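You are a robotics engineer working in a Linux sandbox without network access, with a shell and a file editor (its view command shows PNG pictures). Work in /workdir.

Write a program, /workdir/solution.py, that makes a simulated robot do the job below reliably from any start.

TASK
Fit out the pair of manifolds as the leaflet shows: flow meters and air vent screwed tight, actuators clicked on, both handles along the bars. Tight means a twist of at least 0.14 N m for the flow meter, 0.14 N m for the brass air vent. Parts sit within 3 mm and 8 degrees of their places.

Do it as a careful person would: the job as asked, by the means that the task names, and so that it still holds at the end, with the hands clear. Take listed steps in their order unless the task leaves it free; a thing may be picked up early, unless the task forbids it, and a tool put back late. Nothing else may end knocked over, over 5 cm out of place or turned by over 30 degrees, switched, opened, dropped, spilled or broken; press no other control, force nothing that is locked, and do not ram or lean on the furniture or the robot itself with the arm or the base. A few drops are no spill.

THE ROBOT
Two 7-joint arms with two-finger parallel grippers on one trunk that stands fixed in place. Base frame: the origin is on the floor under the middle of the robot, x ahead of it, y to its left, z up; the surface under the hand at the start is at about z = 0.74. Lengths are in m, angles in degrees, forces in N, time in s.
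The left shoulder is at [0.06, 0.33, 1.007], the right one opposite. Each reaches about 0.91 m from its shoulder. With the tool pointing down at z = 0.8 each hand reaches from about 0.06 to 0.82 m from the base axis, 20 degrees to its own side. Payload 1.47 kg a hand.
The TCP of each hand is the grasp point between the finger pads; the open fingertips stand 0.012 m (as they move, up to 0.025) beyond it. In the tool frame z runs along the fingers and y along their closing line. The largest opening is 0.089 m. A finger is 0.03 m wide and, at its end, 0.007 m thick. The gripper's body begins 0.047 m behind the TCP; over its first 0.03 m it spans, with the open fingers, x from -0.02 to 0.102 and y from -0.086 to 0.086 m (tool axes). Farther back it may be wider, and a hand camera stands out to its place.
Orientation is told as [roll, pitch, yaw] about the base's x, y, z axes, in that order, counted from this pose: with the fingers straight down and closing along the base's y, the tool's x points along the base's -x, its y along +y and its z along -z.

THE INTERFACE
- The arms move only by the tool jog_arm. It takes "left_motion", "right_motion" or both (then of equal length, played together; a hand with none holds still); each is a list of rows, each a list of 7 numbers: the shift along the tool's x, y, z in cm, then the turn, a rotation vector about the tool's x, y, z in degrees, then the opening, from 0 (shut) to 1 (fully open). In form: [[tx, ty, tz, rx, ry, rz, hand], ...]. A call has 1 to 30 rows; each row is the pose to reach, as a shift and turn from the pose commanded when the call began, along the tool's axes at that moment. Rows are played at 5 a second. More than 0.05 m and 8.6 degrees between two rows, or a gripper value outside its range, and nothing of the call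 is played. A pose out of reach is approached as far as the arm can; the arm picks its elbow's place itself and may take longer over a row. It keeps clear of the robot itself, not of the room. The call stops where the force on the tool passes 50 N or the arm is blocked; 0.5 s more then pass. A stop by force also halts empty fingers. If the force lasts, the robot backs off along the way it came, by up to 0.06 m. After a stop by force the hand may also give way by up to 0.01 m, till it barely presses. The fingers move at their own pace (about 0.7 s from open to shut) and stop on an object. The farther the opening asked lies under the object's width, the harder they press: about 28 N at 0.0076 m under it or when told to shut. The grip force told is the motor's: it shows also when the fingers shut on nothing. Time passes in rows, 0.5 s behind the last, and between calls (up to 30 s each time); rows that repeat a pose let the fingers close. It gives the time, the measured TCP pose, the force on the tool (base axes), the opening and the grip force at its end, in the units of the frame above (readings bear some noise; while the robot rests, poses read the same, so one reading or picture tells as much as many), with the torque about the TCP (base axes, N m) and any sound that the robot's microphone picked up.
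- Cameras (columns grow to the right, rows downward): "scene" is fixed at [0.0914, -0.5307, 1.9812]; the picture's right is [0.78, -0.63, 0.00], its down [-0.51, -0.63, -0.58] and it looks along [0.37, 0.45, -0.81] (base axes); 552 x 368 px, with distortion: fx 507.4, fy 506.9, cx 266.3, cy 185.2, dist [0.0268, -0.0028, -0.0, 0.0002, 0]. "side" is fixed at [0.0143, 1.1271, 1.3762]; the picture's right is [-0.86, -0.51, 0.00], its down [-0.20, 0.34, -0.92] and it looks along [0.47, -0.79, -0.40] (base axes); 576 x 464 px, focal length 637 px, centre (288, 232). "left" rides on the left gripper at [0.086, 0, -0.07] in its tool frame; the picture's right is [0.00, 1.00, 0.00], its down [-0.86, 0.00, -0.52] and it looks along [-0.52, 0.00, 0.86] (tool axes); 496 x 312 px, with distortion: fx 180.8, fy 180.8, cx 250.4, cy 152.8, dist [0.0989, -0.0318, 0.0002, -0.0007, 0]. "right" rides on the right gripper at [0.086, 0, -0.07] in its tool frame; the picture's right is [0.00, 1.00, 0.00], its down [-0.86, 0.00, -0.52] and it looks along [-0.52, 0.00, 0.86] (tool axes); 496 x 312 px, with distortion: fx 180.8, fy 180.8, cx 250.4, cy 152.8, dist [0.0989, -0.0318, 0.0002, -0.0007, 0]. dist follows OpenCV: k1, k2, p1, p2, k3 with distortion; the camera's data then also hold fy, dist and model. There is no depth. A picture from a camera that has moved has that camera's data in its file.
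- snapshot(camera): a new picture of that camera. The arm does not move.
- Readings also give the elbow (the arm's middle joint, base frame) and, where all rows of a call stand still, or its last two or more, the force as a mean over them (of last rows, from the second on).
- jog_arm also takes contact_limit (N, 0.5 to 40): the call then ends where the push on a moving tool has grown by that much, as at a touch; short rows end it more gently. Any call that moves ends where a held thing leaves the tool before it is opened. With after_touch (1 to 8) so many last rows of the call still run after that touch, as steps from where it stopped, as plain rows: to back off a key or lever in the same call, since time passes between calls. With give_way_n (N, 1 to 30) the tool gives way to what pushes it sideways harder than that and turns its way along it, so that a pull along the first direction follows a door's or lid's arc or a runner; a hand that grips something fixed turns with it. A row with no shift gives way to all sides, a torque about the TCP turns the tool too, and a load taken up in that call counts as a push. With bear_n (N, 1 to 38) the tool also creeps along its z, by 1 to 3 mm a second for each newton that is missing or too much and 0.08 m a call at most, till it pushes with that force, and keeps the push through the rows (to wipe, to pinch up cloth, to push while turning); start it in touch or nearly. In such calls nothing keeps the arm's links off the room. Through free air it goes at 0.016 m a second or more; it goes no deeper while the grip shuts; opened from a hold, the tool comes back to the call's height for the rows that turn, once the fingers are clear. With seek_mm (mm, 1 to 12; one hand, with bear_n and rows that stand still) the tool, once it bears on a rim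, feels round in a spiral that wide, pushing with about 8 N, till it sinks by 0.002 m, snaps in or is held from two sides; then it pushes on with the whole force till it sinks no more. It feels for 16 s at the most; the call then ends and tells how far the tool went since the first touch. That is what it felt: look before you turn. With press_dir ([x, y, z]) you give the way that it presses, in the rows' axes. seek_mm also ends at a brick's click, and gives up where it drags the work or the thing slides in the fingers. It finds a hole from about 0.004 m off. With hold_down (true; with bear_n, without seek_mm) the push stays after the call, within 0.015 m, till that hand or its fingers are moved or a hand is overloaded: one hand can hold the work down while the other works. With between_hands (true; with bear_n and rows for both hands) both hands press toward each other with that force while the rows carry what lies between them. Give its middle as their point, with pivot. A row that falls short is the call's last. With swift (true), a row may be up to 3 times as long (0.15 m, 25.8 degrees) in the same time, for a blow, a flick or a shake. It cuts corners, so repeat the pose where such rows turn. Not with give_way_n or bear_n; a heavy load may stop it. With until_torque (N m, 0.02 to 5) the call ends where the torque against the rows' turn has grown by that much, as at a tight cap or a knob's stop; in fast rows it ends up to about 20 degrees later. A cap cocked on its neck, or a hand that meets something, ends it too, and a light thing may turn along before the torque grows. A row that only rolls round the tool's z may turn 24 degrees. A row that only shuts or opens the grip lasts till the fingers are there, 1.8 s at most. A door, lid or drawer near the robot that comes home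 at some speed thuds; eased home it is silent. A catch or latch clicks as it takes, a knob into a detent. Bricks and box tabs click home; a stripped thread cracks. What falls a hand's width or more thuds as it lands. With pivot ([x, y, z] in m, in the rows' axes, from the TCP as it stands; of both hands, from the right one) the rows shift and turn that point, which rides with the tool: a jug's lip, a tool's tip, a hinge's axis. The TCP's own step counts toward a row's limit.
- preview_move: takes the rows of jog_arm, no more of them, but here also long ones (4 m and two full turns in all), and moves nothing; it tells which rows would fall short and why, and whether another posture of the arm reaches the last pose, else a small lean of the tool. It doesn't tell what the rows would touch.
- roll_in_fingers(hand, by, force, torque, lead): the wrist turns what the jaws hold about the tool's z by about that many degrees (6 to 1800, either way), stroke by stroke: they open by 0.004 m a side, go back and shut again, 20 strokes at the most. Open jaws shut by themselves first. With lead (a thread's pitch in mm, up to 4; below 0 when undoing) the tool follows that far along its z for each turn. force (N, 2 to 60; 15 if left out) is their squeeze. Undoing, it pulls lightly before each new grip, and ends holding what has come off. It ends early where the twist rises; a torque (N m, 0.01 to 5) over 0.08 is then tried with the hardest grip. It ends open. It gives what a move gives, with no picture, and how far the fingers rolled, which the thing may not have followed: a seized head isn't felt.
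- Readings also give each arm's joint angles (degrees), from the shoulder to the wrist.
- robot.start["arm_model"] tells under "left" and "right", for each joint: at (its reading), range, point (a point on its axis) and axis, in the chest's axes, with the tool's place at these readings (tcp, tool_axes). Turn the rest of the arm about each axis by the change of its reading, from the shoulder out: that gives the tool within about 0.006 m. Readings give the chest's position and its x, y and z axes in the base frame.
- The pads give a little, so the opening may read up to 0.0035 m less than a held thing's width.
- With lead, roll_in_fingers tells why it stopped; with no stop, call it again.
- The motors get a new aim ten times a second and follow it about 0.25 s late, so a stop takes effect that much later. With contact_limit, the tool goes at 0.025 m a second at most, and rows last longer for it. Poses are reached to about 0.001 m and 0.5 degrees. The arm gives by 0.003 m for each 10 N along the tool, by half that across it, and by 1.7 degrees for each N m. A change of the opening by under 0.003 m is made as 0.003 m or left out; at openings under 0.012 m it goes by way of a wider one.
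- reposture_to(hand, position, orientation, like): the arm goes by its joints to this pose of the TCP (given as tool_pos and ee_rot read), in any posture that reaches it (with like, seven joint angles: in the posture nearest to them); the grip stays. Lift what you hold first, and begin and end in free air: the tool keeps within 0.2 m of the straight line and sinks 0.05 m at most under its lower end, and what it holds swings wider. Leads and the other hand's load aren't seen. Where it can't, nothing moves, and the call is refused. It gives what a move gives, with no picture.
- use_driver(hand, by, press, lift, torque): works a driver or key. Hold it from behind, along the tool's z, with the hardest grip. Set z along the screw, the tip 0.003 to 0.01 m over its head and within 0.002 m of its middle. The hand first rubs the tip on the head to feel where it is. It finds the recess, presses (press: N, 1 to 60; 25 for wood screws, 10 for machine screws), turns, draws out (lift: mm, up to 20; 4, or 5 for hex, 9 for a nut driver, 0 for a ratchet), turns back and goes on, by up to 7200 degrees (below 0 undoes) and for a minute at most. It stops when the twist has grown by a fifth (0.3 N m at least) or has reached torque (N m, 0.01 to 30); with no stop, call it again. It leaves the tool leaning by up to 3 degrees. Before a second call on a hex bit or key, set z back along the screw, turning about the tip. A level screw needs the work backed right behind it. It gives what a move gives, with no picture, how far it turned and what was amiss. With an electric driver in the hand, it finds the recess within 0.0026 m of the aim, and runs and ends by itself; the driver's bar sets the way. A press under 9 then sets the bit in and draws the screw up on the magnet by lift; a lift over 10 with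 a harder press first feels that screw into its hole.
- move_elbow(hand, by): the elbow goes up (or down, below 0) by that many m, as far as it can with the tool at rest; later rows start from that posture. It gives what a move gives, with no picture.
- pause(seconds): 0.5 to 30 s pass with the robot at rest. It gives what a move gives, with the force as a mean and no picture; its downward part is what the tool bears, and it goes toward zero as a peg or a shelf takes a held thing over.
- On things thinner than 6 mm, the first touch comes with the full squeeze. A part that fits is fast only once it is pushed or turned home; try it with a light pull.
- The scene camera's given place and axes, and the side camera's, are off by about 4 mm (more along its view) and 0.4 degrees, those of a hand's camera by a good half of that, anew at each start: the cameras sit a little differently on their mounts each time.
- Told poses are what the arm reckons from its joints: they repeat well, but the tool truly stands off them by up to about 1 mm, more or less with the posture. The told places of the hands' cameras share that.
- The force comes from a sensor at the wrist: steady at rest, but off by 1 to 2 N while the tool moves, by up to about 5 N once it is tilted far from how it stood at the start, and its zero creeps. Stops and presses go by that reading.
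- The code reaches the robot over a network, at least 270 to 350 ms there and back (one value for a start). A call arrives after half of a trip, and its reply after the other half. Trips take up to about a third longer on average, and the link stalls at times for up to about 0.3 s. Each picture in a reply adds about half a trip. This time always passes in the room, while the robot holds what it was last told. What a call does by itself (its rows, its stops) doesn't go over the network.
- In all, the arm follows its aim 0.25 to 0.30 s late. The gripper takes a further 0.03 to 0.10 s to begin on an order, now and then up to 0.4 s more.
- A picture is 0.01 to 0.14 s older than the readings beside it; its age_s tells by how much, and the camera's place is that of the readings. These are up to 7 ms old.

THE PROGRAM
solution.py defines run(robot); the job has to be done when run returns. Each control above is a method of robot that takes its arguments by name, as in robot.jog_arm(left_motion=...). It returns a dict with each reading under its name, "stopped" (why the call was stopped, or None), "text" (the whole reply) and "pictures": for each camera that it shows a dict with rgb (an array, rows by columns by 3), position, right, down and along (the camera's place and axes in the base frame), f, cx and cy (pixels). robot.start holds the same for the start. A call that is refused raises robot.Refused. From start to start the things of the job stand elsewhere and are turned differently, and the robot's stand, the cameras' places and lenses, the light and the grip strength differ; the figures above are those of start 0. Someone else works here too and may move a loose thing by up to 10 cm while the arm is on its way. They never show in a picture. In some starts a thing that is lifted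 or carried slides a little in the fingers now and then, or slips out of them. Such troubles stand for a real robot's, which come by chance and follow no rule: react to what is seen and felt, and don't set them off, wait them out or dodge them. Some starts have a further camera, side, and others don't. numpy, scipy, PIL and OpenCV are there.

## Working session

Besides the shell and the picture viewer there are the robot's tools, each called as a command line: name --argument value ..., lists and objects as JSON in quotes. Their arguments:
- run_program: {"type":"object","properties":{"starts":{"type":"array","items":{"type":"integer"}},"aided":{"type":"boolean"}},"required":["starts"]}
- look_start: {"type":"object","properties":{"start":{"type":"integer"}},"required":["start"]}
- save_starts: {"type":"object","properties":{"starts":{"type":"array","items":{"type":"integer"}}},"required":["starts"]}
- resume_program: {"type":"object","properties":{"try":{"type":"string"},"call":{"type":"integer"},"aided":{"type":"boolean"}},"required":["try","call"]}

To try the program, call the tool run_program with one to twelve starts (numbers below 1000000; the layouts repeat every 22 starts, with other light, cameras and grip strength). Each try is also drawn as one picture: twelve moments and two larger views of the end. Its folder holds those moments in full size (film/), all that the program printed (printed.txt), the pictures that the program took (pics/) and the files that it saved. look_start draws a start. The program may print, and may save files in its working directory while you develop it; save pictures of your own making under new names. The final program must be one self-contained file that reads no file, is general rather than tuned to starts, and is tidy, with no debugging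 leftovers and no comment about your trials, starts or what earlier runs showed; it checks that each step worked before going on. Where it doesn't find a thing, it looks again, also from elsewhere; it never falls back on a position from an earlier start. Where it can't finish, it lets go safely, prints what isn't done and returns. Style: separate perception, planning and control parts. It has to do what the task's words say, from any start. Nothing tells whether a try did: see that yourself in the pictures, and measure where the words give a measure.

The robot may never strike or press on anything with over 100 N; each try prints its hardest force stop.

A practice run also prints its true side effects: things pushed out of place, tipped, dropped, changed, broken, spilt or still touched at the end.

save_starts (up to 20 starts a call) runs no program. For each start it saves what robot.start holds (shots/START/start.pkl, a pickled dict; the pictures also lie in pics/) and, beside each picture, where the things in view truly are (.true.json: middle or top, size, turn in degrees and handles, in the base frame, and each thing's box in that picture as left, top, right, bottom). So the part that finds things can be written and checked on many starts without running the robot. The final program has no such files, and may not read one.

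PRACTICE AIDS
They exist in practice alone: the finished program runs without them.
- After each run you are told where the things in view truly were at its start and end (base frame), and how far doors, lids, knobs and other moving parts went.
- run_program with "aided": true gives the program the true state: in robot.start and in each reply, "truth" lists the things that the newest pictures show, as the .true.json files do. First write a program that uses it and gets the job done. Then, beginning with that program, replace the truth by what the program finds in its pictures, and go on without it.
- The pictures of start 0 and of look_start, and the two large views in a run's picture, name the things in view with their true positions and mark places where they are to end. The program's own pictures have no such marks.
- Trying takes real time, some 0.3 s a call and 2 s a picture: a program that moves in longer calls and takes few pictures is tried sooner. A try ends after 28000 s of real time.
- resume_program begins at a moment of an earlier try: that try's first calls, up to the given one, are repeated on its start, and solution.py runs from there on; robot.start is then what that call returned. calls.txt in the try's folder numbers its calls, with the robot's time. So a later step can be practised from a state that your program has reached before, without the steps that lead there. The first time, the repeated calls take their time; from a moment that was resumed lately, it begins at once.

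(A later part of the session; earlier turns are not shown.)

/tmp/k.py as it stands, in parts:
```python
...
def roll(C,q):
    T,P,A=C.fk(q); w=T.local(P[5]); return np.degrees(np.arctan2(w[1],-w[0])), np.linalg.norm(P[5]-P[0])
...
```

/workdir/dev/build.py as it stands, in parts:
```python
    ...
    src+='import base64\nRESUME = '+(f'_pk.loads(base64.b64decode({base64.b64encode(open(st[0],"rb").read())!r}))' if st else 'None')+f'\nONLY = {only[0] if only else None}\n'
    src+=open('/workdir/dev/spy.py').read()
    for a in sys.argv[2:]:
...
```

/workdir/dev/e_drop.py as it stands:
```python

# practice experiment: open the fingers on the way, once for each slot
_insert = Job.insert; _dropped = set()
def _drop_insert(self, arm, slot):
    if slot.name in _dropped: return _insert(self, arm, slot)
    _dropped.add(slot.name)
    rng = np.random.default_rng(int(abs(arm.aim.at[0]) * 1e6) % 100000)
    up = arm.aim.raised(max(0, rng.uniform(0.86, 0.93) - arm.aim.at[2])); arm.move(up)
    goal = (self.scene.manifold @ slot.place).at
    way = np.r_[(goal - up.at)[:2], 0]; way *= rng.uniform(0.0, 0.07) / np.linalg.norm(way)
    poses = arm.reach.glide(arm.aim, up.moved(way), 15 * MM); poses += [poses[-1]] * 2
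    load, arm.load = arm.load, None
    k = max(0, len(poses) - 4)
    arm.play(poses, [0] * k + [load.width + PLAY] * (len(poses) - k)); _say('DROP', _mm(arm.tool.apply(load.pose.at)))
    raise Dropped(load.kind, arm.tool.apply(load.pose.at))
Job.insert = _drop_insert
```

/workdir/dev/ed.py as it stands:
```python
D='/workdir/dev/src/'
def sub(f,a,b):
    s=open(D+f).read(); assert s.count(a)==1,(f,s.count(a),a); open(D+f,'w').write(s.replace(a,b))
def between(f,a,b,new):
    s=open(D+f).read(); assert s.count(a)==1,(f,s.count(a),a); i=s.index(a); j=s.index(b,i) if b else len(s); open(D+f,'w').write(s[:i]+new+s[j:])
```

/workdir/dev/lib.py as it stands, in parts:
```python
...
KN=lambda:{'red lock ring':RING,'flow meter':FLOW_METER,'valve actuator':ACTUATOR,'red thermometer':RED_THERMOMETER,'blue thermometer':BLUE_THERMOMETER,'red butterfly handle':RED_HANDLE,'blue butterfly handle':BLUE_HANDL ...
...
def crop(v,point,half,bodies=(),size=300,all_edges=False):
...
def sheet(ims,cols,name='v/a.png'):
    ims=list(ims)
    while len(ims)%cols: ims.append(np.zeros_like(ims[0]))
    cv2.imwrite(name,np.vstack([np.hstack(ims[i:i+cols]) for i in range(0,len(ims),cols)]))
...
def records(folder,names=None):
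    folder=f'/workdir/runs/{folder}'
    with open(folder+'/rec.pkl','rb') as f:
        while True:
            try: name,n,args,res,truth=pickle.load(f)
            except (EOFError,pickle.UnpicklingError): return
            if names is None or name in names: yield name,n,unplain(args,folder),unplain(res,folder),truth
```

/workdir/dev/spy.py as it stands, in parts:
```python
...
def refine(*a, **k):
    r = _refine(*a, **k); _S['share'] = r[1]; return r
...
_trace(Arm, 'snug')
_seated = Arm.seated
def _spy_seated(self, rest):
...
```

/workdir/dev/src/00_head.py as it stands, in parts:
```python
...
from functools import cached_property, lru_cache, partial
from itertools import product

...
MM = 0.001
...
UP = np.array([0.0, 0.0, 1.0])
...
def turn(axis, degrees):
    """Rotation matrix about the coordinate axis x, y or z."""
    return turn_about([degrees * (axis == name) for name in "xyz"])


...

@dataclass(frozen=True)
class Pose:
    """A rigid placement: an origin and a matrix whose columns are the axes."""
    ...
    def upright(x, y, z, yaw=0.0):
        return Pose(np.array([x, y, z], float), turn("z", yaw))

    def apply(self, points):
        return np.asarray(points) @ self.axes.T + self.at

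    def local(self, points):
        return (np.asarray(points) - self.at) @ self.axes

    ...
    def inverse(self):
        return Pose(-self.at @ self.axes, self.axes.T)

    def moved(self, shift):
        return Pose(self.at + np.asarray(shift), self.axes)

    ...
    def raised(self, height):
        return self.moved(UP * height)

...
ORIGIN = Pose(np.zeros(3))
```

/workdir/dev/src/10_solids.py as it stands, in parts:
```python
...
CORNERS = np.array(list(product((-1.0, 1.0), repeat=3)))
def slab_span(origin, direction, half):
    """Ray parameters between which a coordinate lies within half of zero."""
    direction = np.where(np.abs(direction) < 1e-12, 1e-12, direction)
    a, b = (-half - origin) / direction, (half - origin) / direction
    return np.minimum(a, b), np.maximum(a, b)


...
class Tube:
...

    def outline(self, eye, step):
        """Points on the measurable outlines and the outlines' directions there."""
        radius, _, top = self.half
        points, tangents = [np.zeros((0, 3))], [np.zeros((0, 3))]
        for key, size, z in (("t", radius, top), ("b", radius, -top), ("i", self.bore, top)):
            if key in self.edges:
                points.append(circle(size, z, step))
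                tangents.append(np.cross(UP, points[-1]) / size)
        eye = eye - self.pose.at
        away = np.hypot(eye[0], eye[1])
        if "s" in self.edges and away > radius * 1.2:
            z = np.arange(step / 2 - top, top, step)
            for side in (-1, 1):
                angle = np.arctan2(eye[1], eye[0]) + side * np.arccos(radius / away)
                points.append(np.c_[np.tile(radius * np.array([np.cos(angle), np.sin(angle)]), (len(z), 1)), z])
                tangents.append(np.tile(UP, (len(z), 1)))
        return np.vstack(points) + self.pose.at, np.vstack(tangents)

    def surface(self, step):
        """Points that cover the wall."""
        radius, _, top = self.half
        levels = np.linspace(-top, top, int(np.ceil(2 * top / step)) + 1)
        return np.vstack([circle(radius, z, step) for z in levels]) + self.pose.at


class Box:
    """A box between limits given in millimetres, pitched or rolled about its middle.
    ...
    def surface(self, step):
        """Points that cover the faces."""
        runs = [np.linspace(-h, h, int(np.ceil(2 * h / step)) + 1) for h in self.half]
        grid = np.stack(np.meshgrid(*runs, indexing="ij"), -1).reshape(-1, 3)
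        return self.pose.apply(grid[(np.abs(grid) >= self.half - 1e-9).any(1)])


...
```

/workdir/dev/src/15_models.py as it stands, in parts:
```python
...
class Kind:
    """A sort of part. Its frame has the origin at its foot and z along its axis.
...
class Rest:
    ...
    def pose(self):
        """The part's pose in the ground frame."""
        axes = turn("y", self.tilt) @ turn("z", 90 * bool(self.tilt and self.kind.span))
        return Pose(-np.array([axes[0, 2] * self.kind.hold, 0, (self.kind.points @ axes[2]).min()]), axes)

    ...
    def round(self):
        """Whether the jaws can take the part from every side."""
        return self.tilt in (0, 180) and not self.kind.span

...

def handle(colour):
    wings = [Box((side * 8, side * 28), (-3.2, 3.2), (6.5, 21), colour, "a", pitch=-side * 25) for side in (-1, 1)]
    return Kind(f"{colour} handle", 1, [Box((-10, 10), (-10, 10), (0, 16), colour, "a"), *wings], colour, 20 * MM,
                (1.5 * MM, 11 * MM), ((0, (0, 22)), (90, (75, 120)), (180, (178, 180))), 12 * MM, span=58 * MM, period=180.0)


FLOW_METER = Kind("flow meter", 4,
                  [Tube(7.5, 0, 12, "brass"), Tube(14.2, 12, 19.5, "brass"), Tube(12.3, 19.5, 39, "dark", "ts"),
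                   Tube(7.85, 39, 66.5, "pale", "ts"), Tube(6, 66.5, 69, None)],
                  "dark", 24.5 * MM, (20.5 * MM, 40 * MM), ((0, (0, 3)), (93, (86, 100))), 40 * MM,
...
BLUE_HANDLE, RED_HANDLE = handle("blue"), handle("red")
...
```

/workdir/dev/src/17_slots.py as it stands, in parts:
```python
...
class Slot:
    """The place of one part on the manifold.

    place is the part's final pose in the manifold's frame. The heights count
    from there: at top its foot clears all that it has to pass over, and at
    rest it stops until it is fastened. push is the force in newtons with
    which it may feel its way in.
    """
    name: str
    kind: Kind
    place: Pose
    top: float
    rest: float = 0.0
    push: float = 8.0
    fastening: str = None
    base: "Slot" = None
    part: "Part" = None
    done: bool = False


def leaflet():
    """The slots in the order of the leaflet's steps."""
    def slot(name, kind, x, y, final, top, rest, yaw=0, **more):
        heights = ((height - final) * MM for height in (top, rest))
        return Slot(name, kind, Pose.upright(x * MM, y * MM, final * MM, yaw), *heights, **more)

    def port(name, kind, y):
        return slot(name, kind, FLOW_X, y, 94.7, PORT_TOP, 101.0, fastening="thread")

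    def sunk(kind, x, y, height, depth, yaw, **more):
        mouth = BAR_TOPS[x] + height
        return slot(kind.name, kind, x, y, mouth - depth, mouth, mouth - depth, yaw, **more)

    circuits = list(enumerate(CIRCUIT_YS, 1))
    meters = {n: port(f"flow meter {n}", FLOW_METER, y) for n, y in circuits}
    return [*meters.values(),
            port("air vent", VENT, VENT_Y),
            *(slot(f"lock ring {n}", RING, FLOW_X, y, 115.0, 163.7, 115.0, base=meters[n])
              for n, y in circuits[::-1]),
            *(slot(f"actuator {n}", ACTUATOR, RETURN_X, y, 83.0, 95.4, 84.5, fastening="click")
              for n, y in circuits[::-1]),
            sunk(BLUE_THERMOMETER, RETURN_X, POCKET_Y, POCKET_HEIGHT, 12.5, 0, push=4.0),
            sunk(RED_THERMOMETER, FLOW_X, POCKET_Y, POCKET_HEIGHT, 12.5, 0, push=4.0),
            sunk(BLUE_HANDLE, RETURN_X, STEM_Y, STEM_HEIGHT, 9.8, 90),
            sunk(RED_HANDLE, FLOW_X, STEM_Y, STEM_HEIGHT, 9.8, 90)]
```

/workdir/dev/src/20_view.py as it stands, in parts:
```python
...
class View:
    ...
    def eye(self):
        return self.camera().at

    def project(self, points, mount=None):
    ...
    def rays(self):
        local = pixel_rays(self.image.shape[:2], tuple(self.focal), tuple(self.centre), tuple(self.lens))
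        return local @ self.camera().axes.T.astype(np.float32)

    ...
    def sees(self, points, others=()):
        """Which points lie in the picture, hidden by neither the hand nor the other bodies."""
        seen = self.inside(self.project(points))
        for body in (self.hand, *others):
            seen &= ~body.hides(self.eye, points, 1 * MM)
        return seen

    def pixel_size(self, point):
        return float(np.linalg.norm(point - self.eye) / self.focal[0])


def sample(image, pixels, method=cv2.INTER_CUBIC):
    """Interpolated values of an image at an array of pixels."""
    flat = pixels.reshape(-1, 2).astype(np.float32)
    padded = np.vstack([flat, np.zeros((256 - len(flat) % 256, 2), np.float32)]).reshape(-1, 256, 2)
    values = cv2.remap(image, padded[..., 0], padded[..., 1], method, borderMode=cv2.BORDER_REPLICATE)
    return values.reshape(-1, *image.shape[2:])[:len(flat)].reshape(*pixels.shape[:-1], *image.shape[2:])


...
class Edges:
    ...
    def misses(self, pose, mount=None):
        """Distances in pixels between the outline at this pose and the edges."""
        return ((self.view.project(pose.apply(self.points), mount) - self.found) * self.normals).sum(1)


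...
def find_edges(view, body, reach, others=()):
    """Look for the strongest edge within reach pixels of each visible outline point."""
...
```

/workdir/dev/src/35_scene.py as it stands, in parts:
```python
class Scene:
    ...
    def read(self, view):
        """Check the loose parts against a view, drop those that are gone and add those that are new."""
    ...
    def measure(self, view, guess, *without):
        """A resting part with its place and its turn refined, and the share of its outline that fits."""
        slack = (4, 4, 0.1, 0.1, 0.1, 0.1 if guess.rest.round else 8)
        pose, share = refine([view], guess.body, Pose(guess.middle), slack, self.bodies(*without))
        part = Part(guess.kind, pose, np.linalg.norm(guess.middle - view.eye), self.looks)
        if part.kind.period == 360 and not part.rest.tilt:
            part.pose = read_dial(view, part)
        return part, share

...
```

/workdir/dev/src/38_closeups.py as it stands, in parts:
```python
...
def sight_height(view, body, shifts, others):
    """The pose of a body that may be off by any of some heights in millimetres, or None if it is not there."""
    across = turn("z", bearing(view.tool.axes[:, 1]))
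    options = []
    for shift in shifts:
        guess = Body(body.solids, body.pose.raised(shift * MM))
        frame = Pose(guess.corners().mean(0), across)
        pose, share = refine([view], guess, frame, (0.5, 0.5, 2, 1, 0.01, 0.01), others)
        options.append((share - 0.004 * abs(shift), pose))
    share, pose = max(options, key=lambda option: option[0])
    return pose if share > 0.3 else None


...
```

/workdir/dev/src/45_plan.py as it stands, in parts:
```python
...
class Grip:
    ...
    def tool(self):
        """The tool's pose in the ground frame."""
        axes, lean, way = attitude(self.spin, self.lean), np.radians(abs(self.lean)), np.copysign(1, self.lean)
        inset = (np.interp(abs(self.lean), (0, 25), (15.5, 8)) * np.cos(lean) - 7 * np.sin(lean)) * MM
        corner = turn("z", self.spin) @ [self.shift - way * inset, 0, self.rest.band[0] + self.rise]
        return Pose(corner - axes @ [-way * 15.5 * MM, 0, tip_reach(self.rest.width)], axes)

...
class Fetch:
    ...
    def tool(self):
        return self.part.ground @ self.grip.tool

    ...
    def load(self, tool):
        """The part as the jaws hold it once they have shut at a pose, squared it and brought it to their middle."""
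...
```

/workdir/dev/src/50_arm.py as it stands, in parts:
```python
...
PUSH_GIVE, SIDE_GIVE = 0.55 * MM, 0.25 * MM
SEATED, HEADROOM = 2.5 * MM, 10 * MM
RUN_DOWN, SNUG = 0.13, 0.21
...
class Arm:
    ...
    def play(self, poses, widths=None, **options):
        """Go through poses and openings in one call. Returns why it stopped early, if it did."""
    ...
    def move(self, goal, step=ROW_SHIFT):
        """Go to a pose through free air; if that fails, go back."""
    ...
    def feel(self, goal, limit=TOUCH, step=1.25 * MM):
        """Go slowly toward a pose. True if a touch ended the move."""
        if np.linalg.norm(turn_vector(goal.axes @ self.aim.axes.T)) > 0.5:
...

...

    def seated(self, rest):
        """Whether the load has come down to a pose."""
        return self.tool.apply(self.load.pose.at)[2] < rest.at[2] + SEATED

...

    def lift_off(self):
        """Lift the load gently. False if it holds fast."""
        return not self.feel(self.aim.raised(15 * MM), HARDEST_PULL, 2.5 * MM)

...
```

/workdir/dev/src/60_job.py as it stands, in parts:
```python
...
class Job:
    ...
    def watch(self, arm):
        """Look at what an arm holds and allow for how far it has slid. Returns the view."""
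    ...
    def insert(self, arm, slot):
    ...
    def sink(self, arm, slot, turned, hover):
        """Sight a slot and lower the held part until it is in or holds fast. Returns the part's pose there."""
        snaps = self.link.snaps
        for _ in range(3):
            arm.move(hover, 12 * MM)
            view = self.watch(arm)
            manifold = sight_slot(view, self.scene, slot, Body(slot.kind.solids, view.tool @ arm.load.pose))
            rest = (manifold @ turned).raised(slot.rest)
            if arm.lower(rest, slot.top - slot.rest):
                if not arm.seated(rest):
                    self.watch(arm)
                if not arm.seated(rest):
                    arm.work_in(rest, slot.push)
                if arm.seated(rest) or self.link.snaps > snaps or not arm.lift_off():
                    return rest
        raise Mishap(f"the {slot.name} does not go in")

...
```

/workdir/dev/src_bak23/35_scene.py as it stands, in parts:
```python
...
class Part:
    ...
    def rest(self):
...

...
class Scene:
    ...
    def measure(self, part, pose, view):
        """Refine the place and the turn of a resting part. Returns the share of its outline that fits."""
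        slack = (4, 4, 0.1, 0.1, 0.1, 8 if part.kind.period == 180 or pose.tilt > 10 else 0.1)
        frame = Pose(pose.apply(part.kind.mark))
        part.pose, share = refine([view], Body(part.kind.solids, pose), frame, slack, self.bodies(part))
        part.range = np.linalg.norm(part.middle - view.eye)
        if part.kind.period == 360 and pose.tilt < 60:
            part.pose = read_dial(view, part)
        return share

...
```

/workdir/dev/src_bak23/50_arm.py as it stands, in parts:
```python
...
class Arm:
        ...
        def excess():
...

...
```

View /workdir/v/a.png

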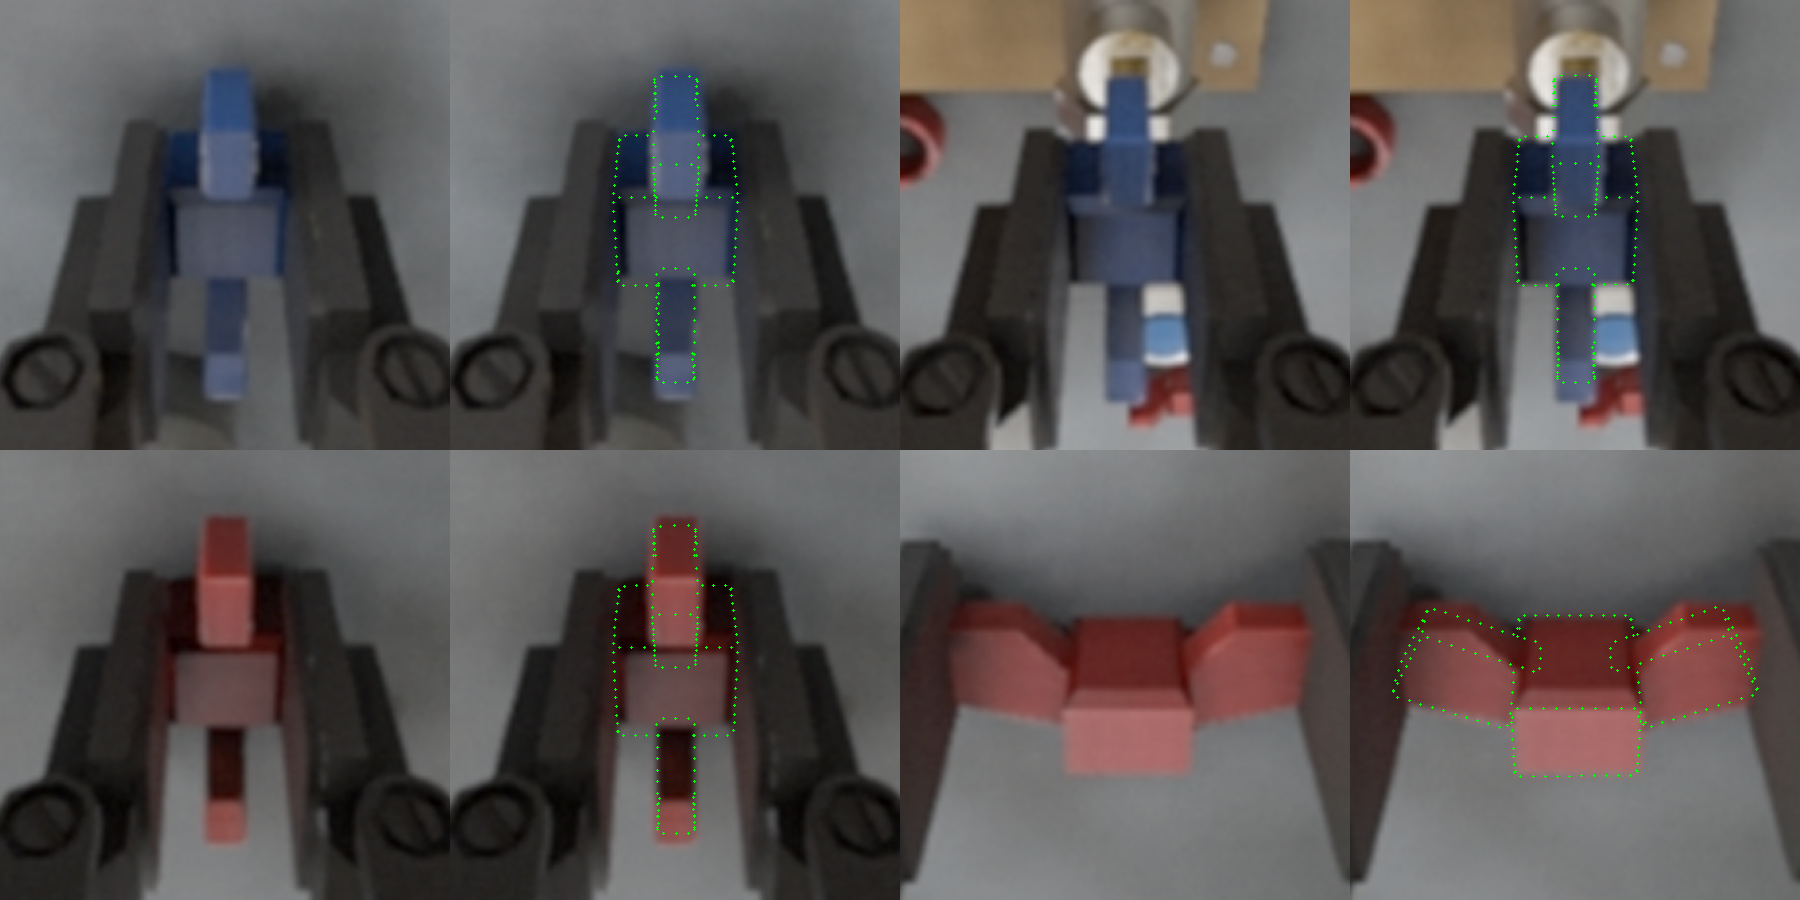

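```bash
cd /workdir && cat > /tmp/h2.py <<'E'
exec(open('/workdir/dev/lib.py').read())
for name,n,a,r,T in records('024_start23',['sight_height']):
    if n==175:
        v,b,s,o=a; t=[t for t in T if t['name']=='red butterfly handle'][0]
        p=b.pose; p=p.moved(np.r_[(t['centre']-p.apply([0,0,0.0125]))[:2],0])
        c=v.project(b.pose.apply([0,0,0.012])); r_=0.04/v.pixel_size(b.pose.apply([0,0,0.012])); sc=450/(2*r_)
        def back(px,py,yloc):
            pix=(np.array([px-900,py-450])-225)/sc+c; ray=sample(v.rays(),np.array([pix]))[0]
            e=p.local(v.eye); d=ray@p.axes; yl=yloc*np.sign(e[1]); k=(yl*MM-e[1])/d[1]; return np.round((e+k*d)*1000,1)[[0,2]].tolist()
        print('wing',[back(*q,3.5) for q in ((951,627),(1016,626),(1068,690),(1064,722),(957,703),(1306,625),(1241,626),(1190,690),(1194,724),(1299,703))])
        print('wing far side',[back(*q,-3.5) for q in ((955,603),(1020,603),(1236,603),(1301,603))])
        print('hub',[back(*q,10) for q in ((1064,708),(1192,708),(1066,772),(1190,772))],'chamfer',[[back(*q,y) for q in ((1071,688),(1186,688))] for y in (8,8.5,9)],[[back(*q,-y) for q in ((1078,620),(1180,620))] for y in (8,9)])
E
OMP_NUM_THREADS=1 python /tmp/h2.py
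```

```text
wing [[26.9, 27.6], [17.0, 27.6], [9.6, 13.4], [10.5, 5.8], [27.9, 10.8], [-27.7, 27.6], [-17.7, 27.3], [-10.4, 13.3], [-11.5, 5.0], [-28.6, 10.3]]
wing far side [[27.8, 26.0], [17.4, 25.8], [-18.1, 25.6], [-28.7, 25.7]]
hub [[9.6, 16.9], [-10.1, 16.7], [9.8, 1.9], [-10.4, 1.7]] chamfer [[[8.6, 19.0], [-9.2, 18.8]], [[8.5, 19.5], [-9.1, 19.4]], [[8.5, 20.1], [-9.1, 20.0]]] [[[8.3, 17.7], [-9.6, 17.6]], [[8.4, 16.8], [-9.7, 16.6]]]
```

```bash
cd /workdir && cat > /tmp/e6.py <<'E'
exec(open('dev/ed.py').read())
sub('10_solids.py','''@dataclass(frozen=True)
class Body:''','''class Plate(Box):
    """A flat piece across y with a convex outline, whose corners are given as x and z in millimetres."""

    def __init__(self, corners, thickness, colour):
        corners = np.insert(np.array(corners, float), 1, 0, axis=1)
        xs, _, zs = zip(corners.min(0), corners.max(0))
        super().__init__(xs, (-thickness / 2, thickness / 2), zs, colour, "a")
        self.corners = corners * MM
        normals = np.cross(np.roll(self.corners, -1, axis=0) - self.corners, [0, 1, 0])
        outward = np.sign(((self.corners - self.corners.mean(0)) * normals).sum(1))
        self.normals = normals * (outward / np.linalg.norm(normals, axis=1))[:, None]

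    def first_hit(self, origin, directions, grow=0.0):
        near, far = slab_span(origin[1], directions[:, 1], self.half[1] + grow)
        rates = directions @ self.normals.T + 1e-12
        meets = (((self.corners - origin) * self.normals).sum(1) + grow) / rates
        near = np.maximum(near, np.where(rates < 0, meets, -np.inf).max(1))
        far = np.minimum(far, np.where(rates > 0, meets, np.inf).min(1))
        return np.where((near < far) & (far > 0), near, np.inf)

    def lines(self):
        faces = [self.corners + [0, side * self.half[1], 0] for side in (-1, 1)]
        return [*zip(*faces), *(line for face in faces for line in zip(face, np.roll(face, -1, axis=0)))]


@dataclass(frozen=True)
class Body:''')
between('10_solids.py','''    def outline(self, eye, step):
        """Points on the measurable edges''','''    def surface(self, step):
        """Points that cover the faces''','''    def lines(self):
        """The ends of the measurable edges."""
        ends = [(a, b) for a, b in combinations(CORNERS, 2) if (a != b).sum() == 1 and (self.edges == "a" or a[2] + b[2] > 0)]
        return self.pose.apply(np.array(ends) * self.half)

    def outline(self, eye, step):
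        """Points on the measurable edges and the edges' directions there."""
        points, tangents = [], []
        for start, end in self.lines():
            length = np.linalg.norm(end - start)
            count = max(1, int(length / step))
            points.append(start + np.outer((np.arange(count) + 0.5) / count, end - start))
            tangents.append(np.tile((end - start) / length, (count, 1)))
        return np.vstack(points), np.vstack(tangents)

''')
sub('00_head.py','import product','import combinations, product')
E
python /tmp/e6.py; cat > /tmp/h3.py <<'E'
exec(open('/workdir/dev/lib.py').read())
K=KN(); data=[]
def solids(q,c='red'):
    w,h1,w2,h2,th,zr,zt,xt,top,xtop,zh=q
    return [Box((-w,w),(-w,w),(0,h1),c,'a'),Box((-w2,w2),(-w2,w2),(h1-2,h2),c,'t'),*[Plate([(s*(w-0.5),zr),(s*xt,zt),(s*xt,top),(s*xtop,top),(s*(w-0.5),zh)],th,c) for s in(-1,1)]]
for run in [r.split('/')[-1] for r in sorted(glob.glob('/workdir/runs/02[34]*'))]:
    for name,n,a,r,T in records(run,['sight_resting','update','is_there','sight_fitted']):
        v=a[1] if name=='update' else a[0]
        for t in T:
            if 'handle' in t['name'] and np.linalg.norm(t['centre']-v.eye)<0.21:
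                if t['tilt']<3: ps=[Pose.upright(*t['centre'][:2],t['foot_top_z'][0],t['yaw'])]
                elif abs(t['tilt']-90)<3: ps=[Pose(np.array(t['centre'])-ax[:,2]*0.0125,ax) for y in(0,180) for ax in [turn('z',t['yaw']+y)@turn('x',90)]]
                else: continue
                S=solids([10,15,8.5,17,6.4,3.5,8.7,28.5,25,17.5,11.6])
                if v.sees(ps[0].apply(Body(S,ORIGIN).corners())).mean()<0.6: continue
                res=[refine([v],Body(S,p),Pose(p.at),(1,1,.1,.1,.1,2)) for p in ps]; k=int(np.argmax([x[1] for x in res]))
                data.append((v,ps[k],res[k][0],t['tilt'],name,t['name']))
data=[d for d in data if d[4]!='update' or d[3]>45]+[d for d in data if d[4]=='update' and d[3]<45][::3]
print(len(data),sum(d[3]>45 for d in data))
def cost(q,poses):
    c=0
    for d,p in zip(data,poses):
        e=find_edges(d[0],Body(solids(q),p),2.0); m=e.misses(p); c+=(e.weights*np.exp(-0.5*(m/0.5)**2)).sum()/max(len(m),1)
    return c/len(data)
q=np.array([10,15,8.5,17,6.4,3.5,8.7,28.5,25,17.5,11.6]); poses=[d[2] for d in data]
for it,st in enumerate((0.8,0.5,0.3)):
    for k in range(len(q)):
        opts=[q+np.eye(len(q))[k]*st*s for s in(-2,-1,0,1,2)]; cs=[cost(o,poses) for o in opts]; q=opts[int(np.argmax(cs))]
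    res=[refine([d[0]],Body(solids(q),p),Pose(p.at),(1,1,.1,.1,.1,2)) for d,p in zip(data,poses)]; poses=[r[0] for r in res]
    print(np.round(q,1),'score %.3f'%max(cs),'share',np.round(np.percentile([r[1] for r in res],[0,10,50]),2),flush=True)
for nm,S in(('new',solids(q)),('old',RED_HANDLE.solids)):
    E=[]
    for d in data:
        if d[4]=='sight_resting' and d[3]<3:
            p,sh=refine([d[0]],Body(S,d[1]),Pose(d[1].at),(2,2,.1,.3,.3,4),(),(4,3,2,1.5)); E.append([*(d[0].tool.axes.T@(p.at-d[1].at))[:2]*1000,sh])
    print(nm,np.round(np.mean(E,0),2),np.round(np.std(E,0),2))
ims=[]
for d,p in list(zip(data,poses))[::max(1,len(data)//8)][:8]: ims.append(crop(d[0],p.apply([0,0,0.012]),0.038,[Body(solids(q),p)],400))
sheet(ims,4)
E
OMP_NUM_THREADS=1 python /tmp/h3.py
```

```text
94 11
[10.  15.   7.7 17.   6.4  2.7  8.7 28.5 25.  16.7 13.2] score 0.606 share [0.45 0.73 0.84]
[10.  15.   8.2 17.   6.4  2.2  8.7 28.5 24.5 16.2 14.2] score 0.644 share [0.55 0.79 0.85]
[10.  15.   7.9 17.   6.7  2.5  8.7 28.5 24.5 16.8 14.5] score 0.680 share [0.55 0.8  0.88]
new [0.58 0.64 0.87] [0.71 0.55 0.08]
old [1.01 1.   0.55] [0.86 0.78 0.14]
```

View /workdir/v/a.png

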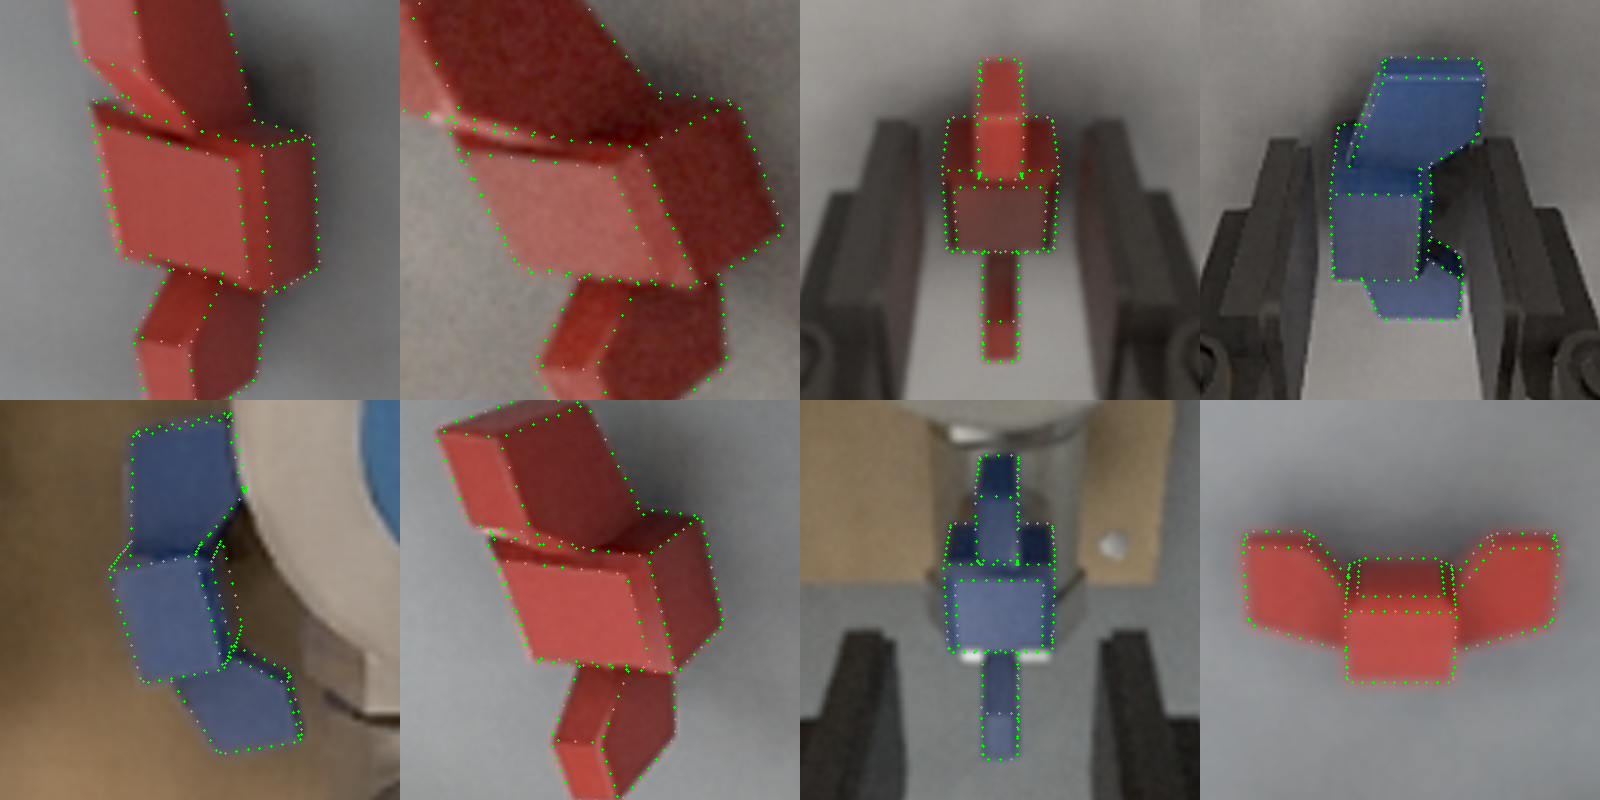

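```bash
cd /workdir && cat > /tmp/e7.py <<'E'
exec(open('dev/ed.py').read())
between('15_models.py','def handle(colour):','FLOW_METER =','''def handle(colour):
    wing = np.array([(9.5, 2.5), (28.5, 8.7), (28.5, 24.5), (16.8, 24.5), (9.5, 14.5)])
    solids = [Box((-10, 10), (-10, 10), (0, 15), colour, "a"), Box((-8, 8), (-8, 8), (13, 17), colour, "t"),
              Plate(wing, 6.7, colour), Plate(wing * [-1, 1], 6.7, colour)]
    return Kind(f"{colour} handle", 1, solids, colour, 20 * MM, (1.5 * MM, 11 * MM),
                ((0, (0, 22)), (90, (75, 120)), (180, (178, 180))), 12 * MM, span=58 * MM, period=180.0)


''')
sub('35_scene.py','part.kind.period == 360 and not part.rest.tilt','part.kind.period == 360 and pose.tilt < 60')
sub('38_closeups.py','share - 0.004 * abs(shift)','share - 0.08 * bool(shift) - 0.002 * abs(shift)')
f='17_slots.py'
sub(f,'''    rest it stops until it is fastened. push is the force in newtons with
    which it may feel its way in.
''','''    rest it stops until it is fastened. Within leeway of that it is past every
    rim. push is the force in newtons with which it may feel its way in.
''')
sub(f,'''    push: float = 8.0
''','''    leeway: float = 4.5 * MM
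    push: float = 8.0
''')
sub(f,'''101.0, fastening="thread")''','''101.0, leeway=2.8 * MM, fastening="thread")''')
sub(f,'''84.5, fastening="click")''','''84.5, leeway=2.8 * MM, fastening="click")''')
f='50_arm.py'
sub(f,'SEATED, HEADROOM = 2.5 * MM, 10 * MM','HEADROOM = 10 * MM')
between(f,'    def seated(','    def lift_off(','''    def excess(self, rest):
        """How far the load is above a pose."""
        return self.tool.apply(self.load.pose.at)[2] - rest.at[2]

    def lower(self, rest, slot):
        """Let the load down toward its rest in a slot until it touches. False if it meets nothing there."""
        seated = rest @ self.load.pose.inverse()
        self.move(seated.raised(slot.top - slot.rest + HEADROOM))
        return self.feel(seated.raised(-5 * MM))

    def work_in(self, rest, slot):
        """Push a load that has caught on a rim toward its rest, and feel round for the way if it stays up."""
        self.feel(self.aim.raised(-self.excess(rest) - 5 * MM), slot.push)
        if self.excess(rest) > slot.leeway:
            self.play([self.aim] * 2, bear_n=slot.push, seek_mm=3.5, press_dir=(self.aim.axes.T @ -UP).tolist())
            self.aim = self.tool

''')
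between('60_job.py','            if arm.lower(rest','                    return rest','''            if arm.lower(rest, slot):
                if arm.excess(rest) > slot.leeway:
                    self.watch(arm)
                if arm.excess(rest) > slot.leeway:
                    arm.work_in(rest, slot)
                if arm.excess(rest) < slot.leeway or self.link.snaps > snaps or not arm.lift_off():
''')
s=open('dev/spy.py').read()
s=s.replace("Arm.seated","Arm.excess")
open('dev/spy.py','w').write(s)
E
python /tmp/e7.py; OMP_NUM_THREADS=1 python /tmp/u3.py; python dev/build.py dev "only=flow meter 1,flow meter 3,vent,ring 1,ring 3,actuator 1,actuator 4,thermometer,handle" extra=dev/e_drop.py
```

```text
023_start22 {} [] 5.5s
023_start23 {} [] 5.9s
023_start24 {} [] 7.1s
023_start27 {} [] 5.3s
023_start36 {} [] 5.5s
023_start38 {} [] 5.2s
023_start40 {'flow meter': 2, 'actuator': 1} [] 5.8s
023_start42 {} [] 6.0s
2352 lines
```

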